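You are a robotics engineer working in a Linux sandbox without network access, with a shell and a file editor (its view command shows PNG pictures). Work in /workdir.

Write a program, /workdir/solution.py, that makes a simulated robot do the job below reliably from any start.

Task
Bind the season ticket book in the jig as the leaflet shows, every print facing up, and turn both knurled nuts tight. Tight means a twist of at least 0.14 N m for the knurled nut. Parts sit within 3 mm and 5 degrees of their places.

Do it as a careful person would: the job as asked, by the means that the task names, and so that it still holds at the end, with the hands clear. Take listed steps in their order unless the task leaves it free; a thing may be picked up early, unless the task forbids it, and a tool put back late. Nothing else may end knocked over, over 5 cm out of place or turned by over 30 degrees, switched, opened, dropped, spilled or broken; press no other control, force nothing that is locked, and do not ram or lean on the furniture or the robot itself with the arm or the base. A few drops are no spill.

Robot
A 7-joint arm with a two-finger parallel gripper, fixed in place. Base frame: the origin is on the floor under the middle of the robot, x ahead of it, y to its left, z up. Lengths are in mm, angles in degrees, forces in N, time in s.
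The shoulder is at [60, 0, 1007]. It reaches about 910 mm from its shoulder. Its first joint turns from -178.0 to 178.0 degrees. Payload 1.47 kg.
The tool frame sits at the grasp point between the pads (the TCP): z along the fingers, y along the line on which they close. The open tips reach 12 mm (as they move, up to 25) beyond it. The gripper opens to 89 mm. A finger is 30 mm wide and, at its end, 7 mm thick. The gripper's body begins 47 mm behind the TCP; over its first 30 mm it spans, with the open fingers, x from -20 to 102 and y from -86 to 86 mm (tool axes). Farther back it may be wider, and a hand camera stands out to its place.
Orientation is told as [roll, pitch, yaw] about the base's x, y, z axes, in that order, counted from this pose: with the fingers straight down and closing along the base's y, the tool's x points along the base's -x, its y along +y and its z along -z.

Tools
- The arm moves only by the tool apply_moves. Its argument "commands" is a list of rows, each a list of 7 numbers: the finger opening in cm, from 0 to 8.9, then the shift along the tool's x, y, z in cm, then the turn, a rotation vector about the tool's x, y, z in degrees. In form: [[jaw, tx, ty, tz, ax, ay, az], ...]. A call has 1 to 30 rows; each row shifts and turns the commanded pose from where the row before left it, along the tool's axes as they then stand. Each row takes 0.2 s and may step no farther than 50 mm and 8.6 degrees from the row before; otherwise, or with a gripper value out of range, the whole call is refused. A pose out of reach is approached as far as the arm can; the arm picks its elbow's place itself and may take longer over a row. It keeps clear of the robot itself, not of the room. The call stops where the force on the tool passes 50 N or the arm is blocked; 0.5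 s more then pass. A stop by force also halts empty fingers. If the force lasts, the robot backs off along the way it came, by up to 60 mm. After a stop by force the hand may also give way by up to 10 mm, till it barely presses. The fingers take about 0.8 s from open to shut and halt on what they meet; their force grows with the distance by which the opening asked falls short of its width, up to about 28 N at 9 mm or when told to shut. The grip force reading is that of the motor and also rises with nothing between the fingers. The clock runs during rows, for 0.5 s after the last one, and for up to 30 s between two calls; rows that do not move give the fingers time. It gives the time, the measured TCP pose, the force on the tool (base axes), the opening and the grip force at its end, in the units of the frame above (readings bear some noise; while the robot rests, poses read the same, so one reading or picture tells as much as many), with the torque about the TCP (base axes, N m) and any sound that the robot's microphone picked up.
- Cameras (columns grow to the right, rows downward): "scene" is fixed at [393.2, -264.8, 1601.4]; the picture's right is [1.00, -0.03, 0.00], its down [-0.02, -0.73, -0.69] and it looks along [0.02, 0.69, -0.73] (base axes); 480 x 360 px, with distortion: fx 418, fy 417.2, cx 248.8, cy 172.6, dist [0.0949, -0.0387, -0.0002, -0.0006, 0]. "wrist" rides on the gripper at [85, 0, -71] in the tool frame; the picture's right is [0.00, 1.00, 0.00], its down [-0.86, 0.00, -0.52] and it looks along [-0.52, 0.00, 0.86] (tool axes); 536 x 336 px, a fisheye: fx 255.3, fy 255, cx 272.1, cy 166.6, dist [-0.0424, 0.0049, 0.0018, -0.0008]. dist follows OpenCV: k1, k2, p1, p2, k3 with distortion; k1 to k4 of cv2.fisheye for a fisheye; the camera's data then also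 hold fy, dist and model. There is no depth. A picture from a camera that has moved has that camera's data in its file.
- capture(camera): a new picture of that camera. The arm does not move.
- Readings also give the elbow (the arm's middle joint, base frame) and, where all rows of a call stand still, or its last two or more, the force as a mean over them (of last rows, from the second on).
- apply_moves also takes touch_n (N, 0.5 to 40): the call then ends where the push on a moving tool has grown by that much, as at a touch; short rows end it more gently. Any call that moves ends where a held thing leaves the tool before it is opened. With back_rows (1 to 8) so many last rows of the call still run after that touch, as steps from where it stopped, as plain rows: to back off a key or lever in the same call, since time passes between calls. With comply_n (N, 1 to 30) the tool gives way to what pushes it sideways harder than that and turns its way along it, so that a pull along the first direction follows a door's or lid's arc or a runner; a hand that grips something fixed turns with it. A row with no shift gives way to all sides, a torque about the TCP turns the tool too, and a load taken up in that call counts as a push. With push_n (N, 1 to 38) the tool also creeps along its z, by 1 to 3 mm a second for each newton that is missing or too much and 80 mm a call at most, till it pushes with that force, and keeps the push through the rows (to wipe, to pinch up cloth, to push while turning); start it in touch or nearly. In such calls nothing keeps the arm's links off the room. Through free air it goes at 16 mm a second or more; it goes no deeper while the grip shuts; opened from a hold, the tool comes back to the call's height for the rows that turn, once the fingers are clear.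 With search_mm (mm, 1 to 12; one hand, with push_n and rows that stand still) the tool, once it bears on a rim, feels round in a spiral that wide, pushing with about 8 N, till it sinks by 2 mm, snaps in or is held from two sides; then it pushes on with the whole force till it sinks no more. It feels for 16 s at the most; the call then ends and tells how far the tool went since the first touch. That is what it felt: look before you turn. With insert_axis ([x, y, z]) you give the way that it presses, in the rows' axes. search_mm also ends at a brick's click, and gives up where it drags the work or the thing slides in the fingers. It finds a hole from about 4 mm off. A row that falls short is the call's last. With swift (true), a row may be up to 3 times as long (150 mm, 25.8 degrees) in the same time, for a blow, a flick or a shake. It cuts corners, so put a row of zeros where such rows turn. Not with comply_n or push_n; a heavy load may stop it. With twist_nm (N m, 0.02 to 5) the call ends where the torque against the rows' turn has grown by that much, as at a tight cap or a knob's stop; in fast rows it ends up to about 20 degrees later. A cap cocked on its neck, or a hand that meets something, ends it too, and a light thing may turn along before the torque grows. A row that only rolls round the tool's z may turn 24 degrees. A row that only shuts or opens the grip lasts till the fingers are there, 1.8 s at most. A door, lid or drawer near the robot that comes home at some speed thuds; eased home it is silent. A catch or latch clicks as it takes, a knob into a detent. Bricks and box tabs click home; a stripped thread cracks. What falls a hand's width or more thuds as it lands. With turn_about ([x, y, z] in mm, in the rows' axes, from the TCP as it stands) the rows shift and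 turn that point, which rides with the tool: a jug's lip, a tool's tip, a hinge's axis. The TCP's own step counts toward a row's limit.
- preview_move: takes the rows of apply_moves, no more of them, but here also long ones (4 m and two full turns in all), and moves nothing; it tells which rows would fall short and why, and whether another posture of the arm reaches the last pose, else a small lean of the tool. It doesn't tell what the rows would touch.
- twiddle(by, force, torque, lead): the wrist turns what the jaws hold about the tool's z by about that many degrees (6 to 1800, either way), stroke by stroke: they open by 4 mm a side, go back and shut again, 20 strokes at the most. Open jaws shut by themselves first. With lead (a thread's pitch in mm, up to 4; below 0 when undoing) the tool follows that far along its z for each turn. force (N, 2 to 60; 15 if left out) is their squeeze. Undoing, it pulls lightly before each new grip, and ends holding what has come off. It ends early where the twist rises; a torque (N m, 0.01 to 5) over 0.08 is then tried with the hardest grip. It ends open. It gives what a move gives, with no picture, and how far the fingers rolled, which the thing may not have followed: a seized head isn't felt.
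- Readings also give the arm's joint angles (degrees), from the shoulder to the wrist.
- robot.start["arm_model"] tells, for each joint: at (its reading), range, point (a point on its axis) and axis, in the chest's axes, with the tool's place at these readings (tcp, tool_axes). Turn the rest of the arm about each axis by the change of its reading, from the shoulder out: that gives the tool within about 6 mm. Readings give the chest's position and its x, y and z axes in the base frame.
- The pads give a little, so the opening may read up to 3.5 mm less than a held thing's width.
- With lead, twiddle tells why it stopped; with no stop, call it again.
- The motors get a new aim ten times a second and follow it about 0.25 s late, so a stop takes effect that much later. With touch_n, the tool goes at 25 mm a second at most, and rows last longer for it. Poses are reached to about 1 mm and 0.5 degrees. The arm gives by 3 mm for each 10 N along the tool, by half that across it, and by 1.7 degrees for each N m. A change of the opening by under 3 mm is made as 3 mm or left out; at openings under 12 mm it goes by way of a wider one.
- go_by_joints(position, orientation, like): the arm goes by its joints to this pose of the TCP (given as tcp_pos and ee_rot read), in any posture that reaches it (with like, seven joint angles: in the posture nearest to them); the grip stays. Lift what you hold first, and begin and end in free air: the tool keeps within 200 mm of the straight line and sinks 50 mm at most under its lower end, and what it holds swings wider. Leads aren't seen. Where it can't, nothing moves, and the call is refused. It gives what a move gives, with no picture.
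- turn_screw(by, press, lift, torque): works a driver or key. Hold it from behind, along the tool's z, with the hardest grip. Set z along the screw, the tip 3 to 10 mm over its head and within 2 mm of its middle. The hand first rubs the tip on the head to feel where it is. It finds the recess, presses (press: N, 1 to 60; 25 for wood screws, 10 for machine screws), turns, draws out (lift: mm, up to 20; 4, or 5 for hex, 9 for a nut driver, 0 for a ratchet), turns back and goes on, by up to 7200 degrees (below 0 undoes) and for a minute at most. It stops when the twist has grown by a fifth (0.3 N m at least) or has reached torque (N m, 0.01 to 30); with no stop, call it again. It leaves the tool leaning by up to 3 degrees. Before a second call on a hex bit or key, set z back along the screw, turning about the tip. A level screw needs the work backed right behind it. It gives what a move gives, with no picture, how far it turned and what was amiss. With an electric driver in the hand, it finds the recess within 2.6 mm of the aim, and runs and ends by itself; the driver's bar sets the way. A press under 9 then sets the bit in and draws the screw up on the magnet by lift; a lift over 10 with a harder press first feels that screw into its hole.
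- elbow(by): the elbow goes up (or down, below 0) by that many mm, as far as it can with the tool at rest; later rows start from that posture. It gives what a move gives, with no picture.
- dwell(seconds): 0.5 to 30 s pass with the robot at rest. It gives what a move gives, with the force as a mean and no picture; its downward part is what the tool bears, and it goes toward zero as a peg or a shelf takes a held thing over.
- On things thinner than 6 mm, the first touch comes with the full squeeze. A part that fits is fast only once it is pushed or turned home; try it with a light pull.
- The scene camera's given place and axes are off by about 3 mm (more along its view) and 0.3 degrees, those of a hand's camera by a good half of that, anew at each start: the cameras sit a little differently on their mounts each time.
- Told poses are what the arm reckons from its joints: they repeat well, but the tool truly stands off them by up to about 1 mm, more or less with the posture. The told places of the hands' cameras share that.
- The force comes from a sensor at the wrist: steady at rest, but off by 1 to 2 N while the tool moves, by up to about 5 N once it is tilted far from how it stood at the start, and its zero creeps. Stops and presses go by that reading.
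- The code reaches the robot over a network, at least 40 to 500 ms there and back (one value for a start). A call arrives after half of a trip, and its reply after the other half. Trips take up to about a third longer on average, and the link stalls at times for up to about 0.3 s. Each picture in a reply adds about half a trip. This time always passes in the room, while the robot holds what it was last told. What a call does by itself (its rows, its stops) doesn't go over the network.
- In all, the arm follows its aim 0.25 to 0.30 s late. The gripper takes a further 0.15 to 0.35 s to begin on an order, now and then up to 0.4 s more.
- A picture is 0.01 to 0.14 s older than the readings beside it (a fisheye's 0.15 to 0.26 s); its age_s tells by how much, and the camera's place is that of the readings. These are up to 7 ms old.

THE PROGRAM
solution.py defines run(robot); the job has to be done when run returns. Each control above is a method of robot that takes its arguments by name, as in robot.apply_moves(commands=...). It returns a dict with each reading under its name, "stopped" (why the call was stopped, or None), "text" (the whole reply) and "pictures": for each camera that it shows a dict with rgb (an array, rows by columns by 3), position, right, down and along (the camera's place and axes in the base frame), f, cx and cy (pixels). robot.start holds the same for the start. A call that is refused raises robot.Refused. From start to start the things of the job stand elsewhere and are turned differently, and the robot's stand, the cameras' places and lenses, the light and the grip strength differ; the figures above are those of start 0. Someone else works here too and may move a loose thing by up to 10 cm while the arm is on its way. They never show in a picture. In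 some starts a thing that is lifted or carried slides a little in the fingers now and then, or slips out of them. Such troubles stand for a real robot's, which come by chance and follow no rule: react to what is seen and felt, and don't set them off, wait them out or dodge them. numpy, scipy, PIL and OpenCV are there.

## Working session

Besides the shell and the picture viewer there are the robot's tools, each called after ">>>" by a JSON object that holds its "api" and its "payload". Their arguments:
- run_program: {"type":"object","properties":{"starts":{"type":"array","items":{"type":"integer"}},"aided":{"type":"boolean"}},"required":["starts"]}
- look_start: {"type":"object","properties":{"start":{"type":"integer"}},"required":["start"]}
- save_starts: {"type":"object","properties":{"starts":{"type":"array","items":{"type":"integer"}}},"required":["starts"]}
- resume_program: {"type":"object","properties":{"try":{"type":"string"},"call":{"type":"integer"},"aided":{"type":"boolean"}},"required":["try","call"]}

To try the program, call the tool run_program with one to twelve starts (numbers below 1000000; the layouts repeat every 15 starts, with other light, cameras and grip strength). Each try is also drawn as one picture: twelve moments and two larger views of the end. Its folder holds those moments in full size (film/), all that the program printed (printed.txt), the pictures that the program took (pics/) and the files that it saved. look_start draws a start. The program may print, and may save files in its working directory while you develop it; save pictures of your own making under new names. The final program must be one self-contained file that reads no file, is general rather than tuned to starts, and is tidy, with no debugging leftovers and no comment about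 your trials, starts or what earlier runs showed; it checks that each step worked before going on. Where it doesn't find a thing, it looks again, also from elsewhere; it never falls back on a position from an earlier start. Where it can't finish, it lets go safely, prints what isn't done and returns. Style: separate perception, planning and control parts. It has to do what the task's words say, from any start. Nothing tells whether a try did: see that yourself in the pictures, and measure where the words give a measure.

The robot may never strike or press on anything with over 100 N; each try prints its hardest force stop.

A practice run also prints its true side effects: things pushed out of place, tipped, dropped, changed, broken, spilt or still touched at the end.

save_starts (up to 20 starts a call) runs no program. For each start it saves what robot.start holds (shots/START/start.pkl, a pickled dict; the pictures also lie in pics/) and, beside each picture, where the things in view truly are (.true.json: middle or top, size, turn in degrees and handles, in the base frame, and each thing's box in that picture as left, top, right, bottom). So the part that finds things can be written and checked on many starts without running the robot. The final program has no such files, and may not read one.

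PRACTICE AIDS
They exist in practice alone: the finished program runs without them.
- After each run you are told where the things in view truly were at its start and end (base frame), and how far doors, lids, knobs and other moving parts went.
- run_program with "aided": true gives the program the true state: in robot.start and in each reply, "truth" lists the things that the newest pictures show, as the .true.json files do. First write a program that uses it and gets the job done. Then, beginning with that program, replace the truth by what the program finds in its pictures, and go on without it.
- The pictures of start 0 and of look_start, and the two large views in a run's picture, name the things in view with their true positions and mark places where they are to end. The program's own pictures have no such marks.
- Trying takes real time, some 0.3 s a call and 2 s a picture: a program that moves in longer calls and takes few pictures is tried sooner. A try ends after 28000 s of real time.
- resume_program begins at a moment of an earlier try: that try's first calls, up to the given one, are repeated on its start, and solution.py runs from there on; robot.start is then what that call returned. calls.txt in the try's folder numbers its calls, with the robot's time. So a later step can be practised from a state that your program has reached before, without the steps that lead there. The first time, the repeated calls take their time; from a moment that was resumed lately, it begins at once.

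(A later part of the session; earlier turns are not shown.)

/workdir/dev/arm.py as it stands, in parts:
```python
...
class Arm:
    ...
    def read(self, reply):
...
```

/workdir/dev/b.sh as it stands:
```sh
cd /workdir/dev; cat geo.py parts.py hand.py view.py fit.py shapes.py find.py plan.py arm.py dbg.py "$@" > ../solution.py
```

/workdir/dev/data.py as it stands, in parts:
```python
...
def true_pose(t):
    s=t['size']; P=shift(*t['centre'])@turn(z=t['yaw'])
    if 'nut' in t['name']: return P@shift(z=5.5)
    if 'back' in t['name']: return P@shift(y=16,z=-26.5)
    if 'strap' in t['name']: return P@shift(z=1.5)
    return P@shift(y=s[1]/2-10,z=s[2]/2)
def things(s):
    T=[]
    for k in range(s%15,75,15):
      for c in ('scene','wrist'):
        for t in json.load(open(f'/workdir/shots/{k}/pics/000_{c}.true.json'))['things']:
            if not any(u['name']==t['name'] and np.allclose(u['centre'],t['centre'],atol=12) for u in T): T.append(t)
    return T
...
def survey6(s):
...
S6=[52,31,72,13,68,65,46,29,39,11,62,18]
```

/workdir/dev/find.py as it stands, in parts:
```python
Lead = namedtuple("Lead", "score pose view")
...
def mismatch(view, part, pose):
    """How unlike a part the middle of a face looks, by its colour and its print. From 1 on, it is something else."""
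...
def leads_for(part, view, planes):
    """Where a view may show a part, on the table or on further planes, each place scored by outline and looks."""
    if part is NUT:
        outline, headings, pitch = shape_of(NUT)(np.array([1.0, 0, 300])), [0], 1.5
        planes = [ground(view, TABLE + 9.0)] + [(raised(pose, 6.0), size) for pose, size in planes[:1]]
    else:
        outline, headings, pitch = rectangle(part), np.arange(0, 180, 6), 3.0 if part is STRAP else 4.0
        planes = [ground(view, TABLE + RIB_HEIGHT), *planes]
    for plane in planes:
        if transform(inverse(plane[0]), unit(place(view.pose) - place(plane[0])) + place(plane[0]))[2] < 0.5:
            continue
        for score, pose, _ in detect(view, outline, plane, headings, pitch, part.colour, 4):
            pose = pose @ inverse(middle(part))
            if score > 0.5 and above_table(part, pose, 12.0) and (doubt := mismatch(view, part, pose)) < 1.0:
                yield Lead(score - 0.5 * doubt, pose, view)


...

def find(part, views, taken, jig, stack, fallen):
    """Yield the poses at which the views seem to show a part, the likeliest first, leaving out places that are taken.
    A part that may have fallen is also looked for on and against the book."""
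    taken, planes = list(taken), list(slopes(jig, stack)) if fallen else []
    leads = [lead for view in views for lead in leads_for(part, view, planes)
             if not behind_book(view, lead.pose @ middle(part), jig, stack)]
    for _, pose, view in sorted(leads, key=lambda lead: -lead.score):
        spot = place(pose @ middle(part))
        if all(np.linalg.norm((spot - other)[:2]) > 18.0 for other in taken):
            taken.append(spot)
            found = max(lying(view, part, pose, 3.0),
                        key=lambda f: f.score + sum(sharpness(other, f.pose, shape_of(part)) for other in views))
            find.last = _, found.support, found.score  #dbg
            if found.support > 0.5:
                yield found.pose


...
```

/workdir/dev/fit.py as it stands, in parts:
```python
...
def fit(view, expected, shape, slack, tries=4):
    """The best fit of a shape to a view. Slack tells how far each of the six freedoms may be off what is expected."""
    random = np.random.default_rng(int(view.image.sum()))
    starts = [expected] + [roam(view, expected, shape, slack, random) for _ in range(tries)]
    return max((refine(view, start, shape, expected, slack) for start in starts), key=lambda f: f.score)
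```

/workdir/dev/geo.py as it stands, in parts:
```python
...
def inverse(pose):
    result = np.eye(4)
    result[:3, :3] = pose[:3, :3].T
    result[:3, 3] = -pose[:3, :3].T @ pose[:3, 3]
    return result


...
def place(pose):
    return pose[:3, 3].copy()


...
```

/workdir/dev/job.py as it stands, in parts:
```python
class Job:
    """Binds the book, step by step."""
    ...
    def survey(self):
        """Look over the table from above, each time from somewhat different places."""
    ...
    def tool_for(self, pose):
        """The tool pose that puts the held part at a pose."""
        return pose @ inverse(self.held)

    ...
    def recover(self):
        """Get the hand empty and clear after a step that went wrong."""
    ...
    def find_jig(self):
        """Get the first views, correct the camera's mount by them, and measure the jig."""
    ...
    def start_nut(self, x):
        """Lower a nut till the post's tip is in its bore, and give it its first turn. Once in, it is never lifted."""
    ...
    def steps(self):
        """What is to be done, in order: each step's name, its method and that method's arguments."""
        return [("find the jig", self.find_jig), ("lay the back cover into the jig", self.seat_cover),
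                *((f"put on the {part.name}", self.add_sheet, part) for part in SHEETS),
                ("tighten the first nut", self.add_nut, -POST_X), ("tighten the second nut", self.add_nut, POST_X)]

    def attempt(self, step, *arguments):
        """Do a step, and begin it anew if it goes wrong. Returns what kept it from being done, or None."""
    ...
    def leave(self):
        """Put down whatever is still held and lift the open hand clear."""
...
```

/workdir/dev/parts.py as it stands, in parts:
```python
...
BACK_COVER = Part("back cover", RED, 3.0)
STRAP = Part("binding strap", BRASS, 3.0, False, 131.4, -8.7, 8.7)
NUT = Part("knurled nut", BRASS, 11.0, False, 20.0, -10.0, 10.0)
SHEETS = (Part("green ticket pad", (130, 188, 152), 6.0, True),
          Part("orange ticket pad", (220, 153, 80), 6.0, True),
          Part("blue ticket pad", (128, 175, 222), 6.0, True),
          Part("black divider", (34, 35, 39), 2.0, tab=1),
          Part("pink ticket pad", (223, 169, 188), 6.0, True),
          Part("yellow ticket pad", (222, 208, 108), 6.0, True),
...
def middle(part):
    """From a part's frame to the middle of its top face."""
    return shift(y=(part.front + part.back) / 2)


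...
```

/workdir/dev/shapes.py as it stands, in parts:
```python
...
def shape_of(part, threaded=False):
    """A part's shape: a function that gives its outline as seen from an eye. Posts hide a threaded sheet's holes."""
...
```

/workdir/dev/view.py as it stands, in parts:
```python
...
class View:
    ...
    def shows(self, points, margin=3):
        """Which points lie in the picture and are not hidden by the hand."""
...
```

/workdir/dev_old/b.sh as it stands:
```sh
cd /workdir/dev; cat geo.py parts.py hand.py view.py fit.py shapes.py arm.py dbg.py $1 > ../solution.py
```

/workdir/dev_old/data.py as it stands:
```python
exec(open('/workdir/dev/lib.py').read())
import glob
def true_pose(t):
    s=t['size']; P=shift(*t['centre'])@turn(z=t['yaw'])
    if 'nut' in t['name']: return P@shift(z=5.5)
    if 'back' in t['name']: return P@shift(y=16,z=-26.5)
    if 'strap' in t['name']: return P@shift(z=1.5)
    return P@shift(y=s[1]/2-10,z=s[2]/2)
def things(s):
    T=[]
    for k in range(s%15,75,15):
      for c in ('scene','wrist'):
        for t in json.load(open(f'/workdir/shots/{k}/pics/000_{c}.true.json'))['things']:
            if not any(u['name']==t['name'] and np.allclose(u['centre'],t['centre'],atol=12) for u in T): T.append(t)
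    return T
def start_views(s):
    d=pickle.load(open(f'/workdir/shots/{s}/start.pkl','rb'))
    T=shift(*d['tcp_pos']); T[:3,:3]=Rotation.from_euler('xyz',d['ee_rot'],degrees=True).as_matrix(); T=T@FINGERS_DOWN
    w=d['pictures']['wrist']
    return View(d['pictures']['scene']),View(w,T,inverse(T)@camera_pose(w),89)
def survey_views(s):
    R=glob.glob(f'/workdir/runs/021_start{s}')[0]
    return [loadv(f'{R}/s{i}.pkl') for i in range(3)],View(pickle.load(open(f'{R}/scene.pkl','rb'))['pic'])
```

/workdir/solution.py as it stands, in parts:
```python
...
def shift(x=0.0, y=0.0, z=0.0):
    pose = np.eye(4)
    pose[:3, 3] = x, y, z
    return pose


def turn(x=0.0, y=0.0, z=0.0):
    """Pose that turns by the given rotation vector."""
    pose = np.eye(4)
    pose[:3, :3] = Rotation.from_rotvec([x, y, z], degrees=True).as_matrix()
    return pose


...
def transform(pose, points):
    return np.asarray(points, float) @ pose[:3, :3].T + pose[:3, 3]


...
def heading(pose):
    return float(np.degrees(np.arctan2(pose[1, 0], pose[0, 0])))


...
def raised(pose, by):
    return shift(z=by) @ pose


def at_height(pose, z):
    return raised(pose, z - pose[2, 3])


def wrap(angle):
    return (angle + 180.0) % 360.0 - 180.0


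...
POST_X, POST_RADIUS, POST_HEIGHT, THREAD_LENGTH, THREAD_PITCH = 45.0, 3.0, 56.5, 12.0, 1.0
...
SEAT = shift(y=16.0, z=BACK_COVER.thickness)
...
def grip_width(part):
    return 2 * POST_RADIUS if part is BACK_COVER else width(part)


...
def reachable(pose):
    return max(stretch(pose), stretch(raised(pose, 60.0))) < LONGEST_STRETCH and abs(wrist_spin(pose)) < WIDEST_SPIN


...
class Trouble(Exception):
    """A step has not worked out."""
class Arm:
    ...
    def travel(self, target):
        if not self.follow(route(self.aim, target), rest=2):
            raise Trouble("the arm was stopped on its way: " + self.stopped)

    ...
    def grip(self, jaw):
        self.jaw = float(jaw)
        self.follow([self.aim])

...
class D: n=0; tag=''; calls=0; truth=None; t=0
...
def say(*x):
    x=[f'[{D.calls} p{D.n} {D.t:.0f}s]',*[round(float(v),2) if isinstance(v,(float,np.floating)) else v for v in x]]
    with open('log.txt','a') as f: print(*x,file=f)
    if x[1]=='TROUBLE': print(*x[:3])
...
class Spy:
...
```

View /workdir/v/a.png

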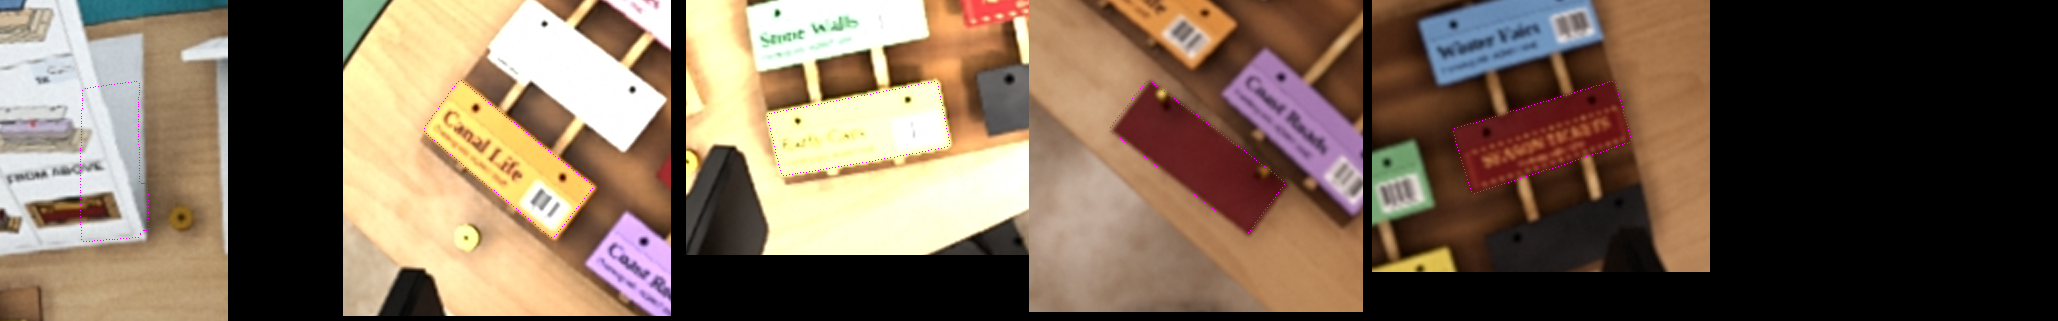

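```bash
cd /workdir/dev; cat > t27.py <<'EOF'
exec(open('/workdir/dev/data.py').read())
import itertools,sys
def conf(views,part,P):
    out=[]
    for v in views:
        if v.shows(place(P@middle(part))[None,None],8).all():
            f=fit(v,P,shape_of(part),np.array([1.5,1.5,1,.5,.5,.01 if part is NUT else .7]),1)
            out.append((round(f.score,2),round(min(9,mismatch(v,part,f.pose)),1)))
    return sorted(out,reverse=True)
for s in S6[int(sys.argv[1])::2]:
    W,S=survey6(s); T=things(s); J=find_jig(W)
    for part in (BACK_COVER,SHEETS[3],SHEETS[7],SHEETS[8],STRAP,NUT):
        tt=[true_pose(t) for t in T if t['name']==part.name]
        for P in itertools.islice(find(part,W,[],J,0.0,0),4 if part is NUT else 3):
            e=min(np.linalg.norm(place(q@middle(part))-place(P@middle(part))) for q in tt)
            other=[t['name'][:6] for t in T if np.linalg.norm((np.array(t['centre'])-place(P@middle(part)))[:2])<15]
            c=conf(W,part,P)
            print('T' if e<12 else 'F',s,part.name[:5],other if e>12 else '',np.int32(place(inverse(J)@P@middle(part))),round(find.last[2],2),' '.join(f'{a}/{b}' for a,b in c))
EOF
(python3 t27.py 0 > /tmp/a0 2>&1 &  python3 t27.py 1 > /tmp/a1 2>&1; wait); cat /tmp/a0 /tmp/a1 > /tmp/a; grep "^F" /tmp/a | grep -v "\['" | cut -c1-110 | sed 's/\[\] //'; python3 - <<'EOF'
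import re
for l in open('/tmp/a'):
    if l[0]=='T':
        c=[(float(a),float(b)) for a,b in re.findall(r'([\d.]+)/([\d.]+)',l)]
        g=[a for a,b in c if b<1]
        if len(g)<2 or g[1]<1.2: print(l.strip()[:110])
EOF
grep -A8 "white divider lead" ../runs/030_start2/log.txt | cut -c1-140 | head -8
```

```text
F 52 back  [393 -46   9] 1.18 1.33/1.0 1.22/0.8 1.14/0.8 1.1/1.0 1.02/0.8
F 52 black [ 354 -166    7] 0.89 1.06/0.3 0.93/0.2 0.83/0.3
F 52 front [391 -46   5] 1.29 1.38/0.4 1.29/0.4 1.23/0.6 1.23/0.5 1.14/0.7
F 52 bindi [-443  417   -9] 1.33 1.31/0.2
F 52 bindi [-418  411   -9] 1.39 1.4/0.2
F 52 knurl [-154   51   -1] 1.3 1.47/0.0 1.44/0.6 1.3/0.1 1.28/0.0 1.15/0.2 1.04/0.1
F 52 knurl [-251  223   -5] 1.44 1.56/0.1 1.17/1.3 1.05/1.8 0.91/2.0 0.32/1.5
F 72 black [ 330 -127    4] 0.92 1.0/0.3 0.93/0.3 0.89/0.4 0.89/0.4 0.83/0.4
F 72 black [ 234 -267  -10] 0.9 0.9/0.4 0.64/0.6
F 72 white [180 146 -10] 0.93 0.96/0.2 0.95/0.1 0.8/0.2 0.8/0.1 0.79/0.2 0.62/0.1
F 72 front [363  -7   6] 1.36 1.35/0.5 1.29/0.5 1.28/1.3 1.18/0.9 1.18/0.7 0.97/1.5
F 72 bindi [-387 -108    6] 1.52 1.6/0.4 1.53/0.4 1.4/0.4 1.33/0.5
F 72 bindi [ 190 -108    6] 1.47 1.62/0.4 1.57/0.3 1.43/0.3 1.29/0.3
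F 72 knurl [-170   47   -1] 1.11 1.38/0.3 1.38/0.1 1.35/0.1 1.11/0.1 1.07/0.0 1.03/0.1
F 72 knurl [-251   45   13] 1.38 1.38/0.1 1.2/0.1 1.17/0.3 1.12/0.0 0.96/0.1 0.73/0.1
F 68 back  [-253  -61    9] 1.0 1.18/0.3 1.18/0.2 1.18/0.2 1.13/0.2 0.8/0.3 0.71/0.2
F 68 black [ 313 -154    4] 0.91 1.01/0.5 0.91/0.3 0.82/0.3 0.79/0.3
F 68 white [-62 220 -10] 0.98 1.05/0.2 0.95/1.2 0.93/0.9 0.92/0.2 0.59/0.4
F 68 white [-60 165   5] 1.14 1.15/0.1 0.96/0.4 0.92/0.9 0.85/1.1 0.64/1.0
F 68 bindi [-402 -121    6] 1.44 1.55/0.2 1.53/0.2 1.48/0.2 1.43/0.1
F 68 bindi [ 183 -101    8] 1.56 1.63/0.2 1.61/0.1 1.58/0.2 1.46/0.3
F 68 knurl [-178   23   -1] 1.48 1.48/0.0 1.28/0.2 1.28/0.2 1.17/0.1 1.08/0.1 1.07/0.1
F 68 knurl [-269   29   -1] 1.29 1.3/0.5 1.29/0.1 1.14/0.3 1.14/0.1 1.11/0.1 1.04/0.1
F 46 back  [-242  -27   -9] 1.07 1.15/9 1.05/0.1 1.04/0.2 0.98/0.2 0.97/0.2
F 46 back  [376  16   5] 1.26 1.35/1.0 1.25/1.0 1.12/1.0 1.06/0.8 1.06/0.7 0.0/1.8
F 46 black [247 295   5] 1.04 1.05/0.2 1.04/0.2 0.74/0.3 0.57/0.8
F 46 black [-70 219  -9] 1.0 1.03/0.2 0.94/0.9 0.85/0.4 0.77/0.9 0.76/0.9 0.75/1.0
F 46 white [ 41 200 -10] 0.83 0.82/0.1 0.8/0.1 0.79/0.1 0.76/0.1 0.74/0.1 0.56/0.1
F 46 front [347 -16  18] 0.94 1.16/0.4 1.05/0.2 0.96/0.5 0.94/0.3 0.93/0.3
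F 46 front [373  12  15] 1.43 1.57/0.5 1.41/0.4 1.32/0.5 1.22/0.6 1.12/1.0
F 46 bindi [203 -86   6] 1.53 1.58/0.3 1.58/0.3 1.52/0.3
F 46 bindi [-367 -124    6] 1.56 1.58/0.3 1.57/0.3 1.4/0.3 1.28/0.3 1.24/0.3
F 46 knurl [-183   68   -1] 1.15 1.35/0.4 1.3/0.0 1.21/0.0 1.15/0.0 1.12/0.1 0.92/0.0
F 46 knurl [-263   53   13] 1.49 1.49/0.1 1.25/0.3 1.12/0.0 0.96/0.0 0.92/0.0 0.89/0.0
F 39 white [ 40 197   5] 0.96 1.12/0.2 0.87/0.2 0.78/0.2 0.62/0.2 0.6/0.1
F 39 white [417 202  -9] 0.8 0.8/0.1 0.66/0.2 0.62/0.1
F 39 front [401  17   5] 1.46 1.55/0.4 1.47/0.4 1.45/0.3 1.4/0.3 1.27/0.5
F 39 bindi [-374 -131    6] 1.44 1.52/0.2 1.49/0.2 1.35/0.2 1.27/0.2 1.26/0.3
F 39 bindi [384 118  -9] 1.18 1.26/0.9 1.18/0.6 1.16/0.6 1.16/0.6 1.06/0.6
F 39 knurl [-255   34   13] 1.4 1.39/0.0 1.21/0.0 1.19/0.0 1.05/0.0 1.02/0.0 0.99/0.1
F 39 knurl [-173   42   -1] 1.3 1.37/0.2 1.36/0.0 1.3/0.0 1.26/0.0 1.14/0.0 1.08/0.0
F 62 black [-159 -258    4] 0.92 0.94/0.5 0.57/0.9
F 62 black [  16 -260    6] 0.9 1.05/0.4
F 62 white [-78 217 -10] 1.09 1.09/0.2 0.91/1.6 0.86/0.8 0.77/0.4 0.77/0.2 0.7/1.0
F 62 bindi [-371  411   -9] 1.4 1.39/0.3
F 62 knurl [-257   71   13] 1.53 1.53/0.0 1.31/0.0 1.14/0.0 1.05/0.0 1.04/0.1 0.96/0.0
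F 62 knurl [-178   75   -1] 1.17 1.51/0.4 1.37/0.0 1.22/0.0 1.17/0.0 1.1/0.1 0.96/0.0
F 31 back  [-229  -26   -8] 1.05 1.39/0.5 1.31/0.3 1.08/0.3 1.03/0.4 0.89/0.3
F 31 white [-353  -48    5] 1.25 1.21/0.2 1.09/0.1 1.01/0.1 1.0/0.1
F 31 white [ 40 202  -9] 0.84 0.96/0.1 0.89/0.2 0.84/0.1 0.8/0.2 0.76/0.1 0.71/0.3
F 31 front [375  18   7] 1.32 1.4/0.6 1.34/0.6 1.31/0.5 1.3/0.8 1.25/1.0 1.21/0.7
F 31 bindi [202 -83   7] 1.61 1.71/0.2 1.63/0.1 1.62/0.2 1.59/0.1 1.57/0.2
F 31 bindi [-368 -124    7] 1.56 1.69/0.2 1.57/0.2 1.51/0.2
F 31 knurl [-180   69    0] 1.08 1.51/0.1 1.41/0.2 1.3/0.0 1.26/0.0 1.18/0.0 1.08/0.0
F 31 knurl [-209  204   14] 1.47 1.47/0.0 1.34/0.6 1.08/0.7 0.87/1.6 0.73/1.8 0.73/1.7
F 13 back  [412 -16   0] 1.1 1.44/0.8 1.36/1.0 1.22/0.7 1.16/0.9 1.06/0.7
F 13 white [-110  203  -10] 1.01 1.04/0.8 0.98/0.5 0.95/3.7 0.8/1.5 0.49/0.4
F 13 front [413 -17   5] 1.3 1.32/0.5 1.32/0.5 1.3/0.5 1.27/0.4 1.2/0.8
F 13 bindi [-370  -94    6] 1.49 1.52/0.1 1.43/0.1 1.3/0.2 1.23/0.2 1.11/0.2
F 13 bindi [ 235 -106    6] 1.53 1.53/0.2 1.45/0.2 1.37/0.2
F 13 knurl [-158   64   -1] 1.13 1.36/0.2 1.34/0.1 1.25/0.0 1.17/0.2 1.13/0.0 0.94/0.2
F 13 knurl [-249   63   -1] 1.45 1.45/0.0 1.21/0.2 1.18/0.1 1.14/0.1 1.02/0.0 0.87/0.1
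F 65 black [201 295  10] 1.18 1.32/0.3 1.26/0.3 1.07/0.3 0.84/1.0 0.53/0.7
F 65 black [269 295  18] 1.49 1.75/0.5 1.16/0.3 0.86/0.8
F 65 white [ 43 202 -10] 0.91 0.91/0.1 0.9/0.1 0.89/0.1 0.79/0.1 0.69/0.2
F 65 white [411 200 -10] 0.86 0.88/0.1 0.77/0.2 0.56/0.2
F 65 front [370   5   9] 1.52 1.64/0.3 1.47/0.3 1.38/0.6 1.37/0.6 1.3/0.7 1.21/0.4
F 65 bindi [-421 -104    6] 1.53 1.56/0.3 1.53/0.2 1.42/0.4 1.33/0.4
F 65 bindi [201 -96   5] 1.45 1.62/0.4 1.61/0.4 1.6/0.3 1.45/0.3
F 65 knurl [-179    5   -1] 1.48 1.65/0.4 1.48/0.1 1.46/0.1 1.41/0.1 1.04/0.0 1.0/0.2
F 65 knurl [-256   22   13] 1.46 1.46/0.0 1.28/0.0 1.26/0.3 1.14/0.2 1.02/0.0 1.0/0.0
F 29 black [ 331 -105    4] 0.93 1.26/0.7 1.1/0.5 0.97/0.4 0.94/0.6 0.93/0.4
F 29 white [ 41 201 -10] 1.07 1.07/0.1 1.02/0.2 0.86/0.1 0.81/0.2 0.76/0.2
F 29 white [-32 174   6] 1.03 1.16/0.2 1.09/0.2 1.0/1.5 0.88/1.6 0.77/1.2
F 29 front [380  15   6] 1.6 1.61/0.4 1.52/0.4 1.46/0.5 1.41/0.4 1.4/0.5
F 29 bindi [ 241 -139   -9] 1.32 1.35/0.3 1.26/0.4 1.11/0.3 1.08/0.3
F 29 bindi [ 272 -138   -9] 1.3 1.3/0.3 1.11/0.4 1.09/0.3 0.98/0.3
F 29 knurl [-179  225    0] 1.43 1.35/0.3 1.28/1.9 1.21/1.3 0.71/1.0
F 29 knurl [-250   25   13] 1.4 1.4/0.0 1.26/0.0 1.21/0.0 1.14/0.0 1.12/0.1 0.93/0.0
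F 11 back  [-220  -10    4] 1.25 1.3/0.8 1.26/0.2 0.96/0.2 0.88/0.1 0.87/0.2 0.82/0.2
F 11 black [ 349 -151    4] 1.06 1.07/0.4 1.07/0.2 1.06/0.3
F 11 black [ 193 -264  -11] 0.92 0.93/0.3 0.89/1.7
F 11 bindi [-213   75    4] 1.06 1.12/0.1 1.07/0.1 1.02/0.0 1.01/0.2 0.96/0.1 0.96/0.0
F 11 bindi [425  48 -10] 1.13 1.22/0.5 1.16/0.6 1.16/0.5 1.03/0.6 0.77/1.0
F 11 knurl [-148   77   -2] 1.21 1.32/0.5 1.26/0.0 1.21/0.0 1.16/0.0 1.06/0.1 0.91/0.0
F 11 knurl [-229  221   12] 1.48 1.48/0.2 0.64/0.9 0.55/1.0 0.2/1.0 0.01/1.0
F 18 white [-24 193   5] 0.99 1.03/0.2 0.99/0.2 0.98/0.7 0.88/1.3 0.78/0.8 0.7/0.3
F 18 white [-372  -40   18] 0.98 1.11/0.1 0.92/0.1 0.85/0.1 0.73/0.1
F 18 front [397 -28   5] 1.48 1.48/0.4 1.44/0.4 1.43/0.4 1.36/0.4 1.24/0.5
F 18 bindi [-322  393   -9] 1.37 1.36/0.2
F 18 bindi [-346  397   -9] 1.24 1.2/0.2
F 18 knurl [-185  224   -1] 1.36 1.36/0.1 1.09/1.2 0.97/1.7 0.88/1.8 0.67/2.0 0.52/2.0
F 18 knurl [-192   43   13] 1.54 1.54/0.0 1.32/0.0 1.22/0.1 1.03/0.1 0.99/0.1 0.95/0.0
T 62 back   [-454  -25    5] 1.33 1.32/0.3 1.19/0.4 1.15/0.7 1.12/0.3
[218 p37 479s] white divider lead [538.76 387.47 756.54] -87.39 0.33 [1.22 1.   1.79]
[220 p38 488s]   measure [ 1.23  0.14  0.11 -0.36  0.32 -0.13] 0.92 1.75 mis 0.11
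[226 p38 498s]   grip z 770.8 F [-0.2, 0.5, 0.2] w 51.5 J [ 22  44  21  89 -19  49 -42] 
[229 p39 503s]   held [ 0.46  0.76 -4.91 -0.18 -0.48 -0.1 ] 0.76 moved 0.17
[229 p39 503s]   posts [-0.24 -0.23 -0.12  0.   -0.    0.12] 0.7
[234 p39 510s]   lower: room 16.42 below tips 0.29 z 832.0 F [-0.4, 0.2, 0.8] w 52.1 J [-14  16  14 121  -5  42 -87] row 3: touch
[235 p39 516s]   feel: room -0.28 [1.03 1.48] z 815.3 F [0.0, 0.4, 1.2] w 52.1 J [-13  18  14 121  -6  40 -85] row 2: it sank and bears agai
[238 p40 520s]   placed [ 0.98  0.94  0.94 -0.15  0.23 -0.65] 1.0 0.1
```

```bash
cd /workdir/dev; python3 - <<'EOF'
def sub(f,a,b,n=1):
    s=open(f).read(); assert s.count(a)>=1,(f,a); open(f,'w').write(s.replace(a,b,n))
sub('find.py','''            if found.support > 0.5:
                yield found.pose
''','''            if found.support > 0.5 and found.score > 1.1 and not on_leaflet(part, found.pose, views, jig):
                yield found.pose
''')
sub('find.py','''def find(part''','''def on_leaflet(part, pose, views, jig):
    """Whether a find may be a mere picture on the leaflets behind the jig: it is, unless two views agree on it."""
    spot = place(pose @ middle(part))
    behind = transform(inverse(jig), spot)[1]
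    if not 100.0 < behind < 190.0:
        return behind > 100.0
    slack = np.array([1.5, 1.5, 1.0, 0.5, 0.5, 0.7])
    return sum(fit(view, pose, shape_of(part), slack, 1).score > 1.2 and mismatch(view, part, pose) < 1.0
               for view in views) < 2


def find(part''')
sub('find.py','''                yield Lead(score - 0.5 * doubt, pose, view)''','''                yield Lead(score - 0.5 * doubt - 0.1 * (plane is not planes[0]), pose, view)''')
EOF
cat > chaos.py <<'EOF'

def tell(job,name):
    for t in (D.truth['things'] if isinstance(D.truth,dict) else D.truth or []):
        if t['name']==name: say('   TRUTH',name,transform(inverse(job.jig),t['centre']),'yaw',wrap(t['yaw']-heading(job.jig)),'tilt',t.get('tilt'))
def chaos(robot,DROPS,tighten=False):
    robot=Spy(robot); job=Job(robot); arm=job.arm
    fetch=job.fetch; todo=list(DROPS); survey=job.survey; cur=[None]
    def fetch2(part):
        fetch(part); cur[0]=part
        for d in todo:
            if part.name.startswith(d[0]):
                todo.remove(d); _,x,y,yaw,z=d
                P=job.jig@SEAT@shift(x,y)@turn(z=yaw)
                T=job.tool_for(P)
                if not reachable(at_height(T,855)): T=job.tool_for(P@turn(z=180))
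                arm.travel(at_height(T,855) if z is None else raised(T,POST_HEIGHT+part.thickness+z))
                arm.grip(grip_width(part)+10); say('DROP',d)
                raise Trouble('dropped')
    def survey2():
        survey()
        if cur[0]: tell(job,cur[0].name)
    job.fetch=fetch2; job.survey=survey2
    if not tighten:
        job.add_nut=lambda x: job.start_nut(x)
    global ATTEMPTS
    ATTEMPTS=4
    for name,step,*a in job.steps():
        r=job.attempt(step,*a); say('STEP',name,r)
        if r:
            print('FAILED',name,r)
            if 'cover' in name and 'back' in name: return
            job.recover()
    job.leave()
EOF
cat > c1.py <<'EOF'
def run(robot):
    chaos(robot,[('back',-100,-40,0,None),('green',0,-35,0,4),('orange',-90,-30,10,None),('blue',130,-60,0,None),('black',20,-140,0,None),('pink',0,-35,0,4),('yellow',60,-45,0,None),('purple',0,0,0,4),('white',0,-35,0,4),('front',-60,-20,0,None),('binding',0,-35,0,4),('knurled',-45,-25,0,None),('knurled',70,-72,0,None)])
EOF
sh b.sh job.py chaos.py c1.py; python3 -m pyflakes ../solution.py 2>&1 | head
```

```text
python3.13: No module named pyflakes
```

>>> {"api": "run_program", "payload": {"starts": [16], "aided": true}}

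```text
start 16: the program ran to its end; ended at 5173 s after 1887 calls; force stops 1, the hardest at 52 N; side effects: book nut0 on the floor; picture: runs/031_start16/film.png
truly, at the start (base frame, mm): back cover middle [228.0, 526.0, 785.0], turned -36.0 degrees; green ticket pad middle [530.0, 242.0, 758.0], turned -46.0 degrees; orange ticket pad middle [39.0, 555.0, 758.0], turned -36.0 degrees; blue ticket pad middle [710.0, 179.0, 758.0], turned -46.0 degrees; black divider middle [582.0, 56.0, 756.0], turned -46.0 degrees; pink ticket pad middle [141.0, 696.0, 758.0], turned -36.0 degrees; yellow ticket pad middle [467.0, 181.0, 758.0], turned -46.0 degrees; purple ticket pad middle [178.0, 455.0, 758.0], turned -36.0 degrees; white divider middle [88.0, 622.0, 756.0], turned -36.0 degrees; front cover middle [647.0, 119.0, 756.0], turned -46.0 degrees; binding strap middle [279.0, 597.0, 756.0], turned -36.0 degrees; knurled nut middle [336.0, 297.0, 745.0], turned 147.0 degrees; knurled nut middle [313.0, 333.0, 745.0], turned -130.0 degrees; ribbed board middle [589.0, 180.0, 747.0], turned -46.0 degrees; box leaflet middle [715.0, 397.0, 873.0], turned 135.0 degrees
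truly, at the end (base frame, mm): back cover middle [396.0, 397.0, 782.0], turned -45.0 degrees; green ticket pad middle [248.0, 258.0, 743.0], turned -62.0 degrees; orange ticket pad middle [193.0, 349.0, 746.0], turned -135.0 degrees; blue ticket pad middle [396.0, 397.0, 759.0], turned -45.0 degrees; black divider middle [394.0, 395.0, 763.0], turned -45.0 degrees; pink ticket pad middle [251.0, 255.0, 749.0], turned -63.0 degrees; yellow ticket pad middle [323.0, 232.0, 743.0], turned -61.0 degrees; purple ticket pad middle [396.0, 397.0, 767.0], turned -45.0 degrees; white divider middle [360.0, 321.0, 741.0], turned -50.0 degrees; front cover middle [295.0, 340.0, 748.0], turned -56.0 degrees; binding strap middle [250.0, 429.0, 741.0], turned 52.0 degrees; knurled nut middle [205.0, 263.0, 745.0], turned -137.0 degrees; ribbed board middle [145.0, 579.0, 747.0], turned -38.0 degrees
truly, parts that move: teal box right side turns from 90 (shut) to 0 (open) degrees: 0 at the start, 0 to 0 on the way, 0 at the end; teal box right back ear turns from 90 (shut) to 0 (open) degrees: 0 at the start, 0 to 0 on the way, 0 at the end; teal box right lid wing turns from 90 (shut) to 0 (open) degrees: 0 at the start, 0 to 0 on the way, 0 at the end; teal box right front ear turns from 90 (shut) to 0 (open) degrees: -0 at the start, -0 to -0 on the way, -0 at the end
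y of the fingers at the pink ticket pad
FAILED put on the pink ticket pad something is in the way of the fingers at the pink ticket pad
[899 p294 2524s] TROUBLE dropped
[977 p322 2756s] TROUBLE the yellow ticket pad does not come clear
[998 p329 2807s] TROUBLE something is in the way of the fingers at the yellow ticket pad
[1038 p343 2917s] TROUBLE something is in the way of the fingers at the yellow ticket pad
FAILED put on the yellow ticket pad something is in the way of the fingers at the yellow ticket pad
[1063 p350 2973s] TROUBLE dropped
[1109 p359 3080s] TROUBLE dropped
[1187 p387 3310s] TROUBLE the white divider does not come clear
[1265 p415 3544s] TROUBLE the white divider does not come clear
[1343 p443 3776s] TROUBLE the white divider does not come clear
FAILED put on the white divider the white divider does not come clear
[1368 p450 3834s] TROUBLE dropped
[1408 p464 3938s] TROUBLE something is in the way of the fingers at the front cover
[1486 p492 4166s] TROUBLE the front cover does not come clear
[1564 p520 4394s] TROUBLE the front cover does not come clear
FAILED put on the front cover the front cover does not come clear
[1588 p527 4449s] TROUBLE the arm was stopped on its way: stopped in row 12: the held thing left the tool; the commanded pose is now the measured one
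[1632 p543 4567s] TROUBLE something is in the way of the fingers at the binding strap
[1672 p557 4677s] TROUBLE something is in the way of the fingers at the binding strap
[1714 p572 4791s] TROUBLE something is in the way of the fingers at the binding strap
FAILED put on the binding strap something is in the way of the fingers at the binding strap
[1735 p579 4836s] TROUBLE something is in the way of the fingers at the knurled nut
[1756 p586 4883s] TROUBLE something is in the way of the fingers at the knurled nut
[1776 p593 4929s] TROUBLE something is in the way of the fingers at the knurled nut
[1797 p600 4975s] TROUBLE something is in the way of the fingers at the knurled nut
FAILED tighten the first nut something is in the way of the fingers at the knurled nut
[1818 p607 5020s] TROUBLE something is in the way of the fingers at the knurled nut
[1840 p614 5069s] TROUBLE something is in the way of the fingers at the knurled nut
[1861 p621 5117s] TROUBLE something is in the way of the fingers at the knurled nut
[1882 p628 5162s] TROUBLE something is in the way of the fingers at the knurled nut
FAILED tighten the second nut something is in the way of the fingers at the knurled nut
```

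```bash
cd /workdir; ls dev; wc -l dev/*.py; cat runs/031_start16/printed.txt | head -50
```

```text
arm.py
b.sh
base.py
c1.py
chaos.py
data.py
dbg.py
e1.py
e10.py
e11.py
e12.py
e13.py
e14.py
e15.py
e16.py
e17.py
e18.py
e19.py
e2.py
e20.py
e3.py
e4.py
e5.py
e6.py
e7.py
e8.py
e9.py
find.py
fit.py
geo.py
hand.py
job.py
lib.py
parts.py
plan.py
reach_test.py
shapes.py
show.py
t1.py
t10.py
t11.py
t12.py
t13.py
t14.py
t15.py
t16.py
t17.py
t18.py
t19.py
t2.py
t20.py
t21.py
t22.py
t23.py
t24.py
t25.py
t26.py
t27.py
t3.py
t4.py
t5.py
t6.py
t7.py
t8.py
t9.py
view.py
   111 dev/arm.py
    79 dev/base.py
     2 dev/c1.py
    33 dev/chaos.py
    35 dev/data.py
    32 dev/dbg.py
    19 dev/e1.py
    44 dev/e10.py
    93 dev/e11.py
    31 dev/e12.py
    10 dev/e13.py
    75 dev/e14.py
     8 dev/e15.py
    16 dev/e16.py
     7 dev/e17.py
    14 dev/e18.py
    19 dev/e19.py
    23 dev/e2.py
    14 dev/e20.py
    27 dev/e3.py
    16 dev/e4.py
    27 dev/e5.py
    24 dev/e6.py
    19 dev/e7.py
    88 dev/e8.py
    10 dev/e9.py
   235 dev/find.py
   139 dev/fit.py
    97 dev/geo.py
    23 dev/hand.py
   355 dev/job.py
    29 dev/lib.py
    61 dev/parts.py
   148 dev/plan.py
    24 dev/reach_test.py
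    71 dev/shapes.py
    14 dev/show.py
    30 dev/t1.py
    18 dev/t10.py
    17 dev/t11.py
     8 dev/t12.py
    14 dev/t13.py
    18 dev/t14.py
    17 dev/t15.py
    12 dev/t16.py
    17 dev/t17.py
    17 dev/t18.py
    23 dev/t19.py
    40 dev/t2.py
    12 dev/t20.py
     6 dev/t21.py
    19 dev/t22.py
    15 dev/t23.py
    19 dev/t24.py
    21 dev/t25.py
    10 dev/t26.py
    18 dev/t27.py
    55 dev/t3.py
     7 dev/t4.py
    36 dev/t5.py
    17 dev/t6.py
    10 dev/t7.py
    17 dev/t8.py
    19 dev/t9.py
    89 dev/view.py
  2673 total
[26 p8 69s] TROUBLE dropped
[52 p17 134s] TROUBLE the back cover is not in the hand as it should be
[100 p27 251s] TROUBLE dropped
[182 p57 508s] TROUBLE the green ticket pad does not come clear
[268 p89 764s] TROUBLE the green ticket pad does not come clear
[348 p118 1006s] TROUBLE the green ticket pad does not come clear
FAILED put on the green ticket pad the green ticket pad does not come clear
[373 p125 1065s] TROUBLE dropped
[394 p132 1113s] TROUBLE something is in the way of the fingers at the orange ticket pad
[475 p161 1354s] TROUBLE the orange ticket pad does not come clear
[559 p191 1607s] TROUBLE the orange ticket pad does not come clear
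FAILED put on the orange ticket pad the orange ticket pad does not come clear
[584 p198 1664s] TROUBLE dropped
[629 p207 1778s] TROUBLE dropped
[676 p216 1889s] TROUBLE dropped
[756 p245 2123s] TROUBLE the pink ticket pad does not come clear
[834 p273 2357s] TROUBLE the pink ticket pad does not come clear
[874 p287 2466s] TROUBLE something is in the way of the fingers at the pink ticket pad
FAILED put on the pink ticket pad something is in the way of the fingers at the pink ticket pad
[899 p294 2524s] TROUBLE dropped
[977 p322 2756s] TROUBLE the yellow ticket pad does not come clear
[998 p329 2807s] TROUBLE something is in the way of the fingers at the yellow ticket pad
[1038 p343 2917s] TROUBLE something is in the way of the fingers at the yellow ticket pad
FAILED put on the yellow ticket pad something is in the way of the fingers at the yellow ticket pad
[1063 p350 2973s] TROUBLE dropped
[1109 p359 3080s] TROUBLE dropped
[1187 p387 3310s] TROUBLE the white divider does not come clear
[1265 p415 3544s] TROUBLE the white divider does not come clear
[1343 p443 3776s] TROUBLE the white divider does not come clear
FAILED put on the white divider the white divider does not come clear
[1368 p450 3834s] TROUBLE dropped
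[1408 p464 3938s] TROUBLE something is in the way of the fingers at the front cover
[1486 p492 4166s] TROUBLE the front cover does not come clear
[1564 p520 4394s] TROUBLE the front cover does not come clear
FAILED put on the front cover the front cover does not come clear
[1588 p527 4449s] TROUBLE the arm was stopped on its way: stopped in row 12: the held thing left the tool; the commanded pose is now the measured one
[1632 p543 4567s] TROUBLE something is in the way of the fingers at the binding strap
[1672 p557 4677s] TROUBLE something is in the way of the fingers at the binding strap
[1714 p572 4791s] TROUBLE something is in the way of the fingers at the binding strap
FAILED put on the binding strap something is in the way of the fingers at the binding strap
[1735 p579 4836s] TROUBLE something is in the way of the fingers at the knurled nut
[1756 p586 4883s] TROUBLE something is in the way of the fingers at the knurled nut
[1776 p593 4929s] TROUBLE something is in the way of the fingers at the knurled nut
[1797 p600 4975s] TROUBLE something is in the way of the fingers at the knurled nut
FAILED tighten the first nut something is in the way of the fingers at the knurled nut
[1818 p607 5020s] TROUBLE something is in the way of the fingers at the knurled nut
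[1840 p614 5069s] TROUBLE something is in the way of the fingers at the knurled nut
[1861 p621 5117s] TROUBLE something is in the way of the fingers at the knurled nut
[1882 p628 5162s] TROUBLE something is in the way of the fingers at the knurled nut
FAILED tighten the second nut something is in the way of the fingers at the knurled nut
```

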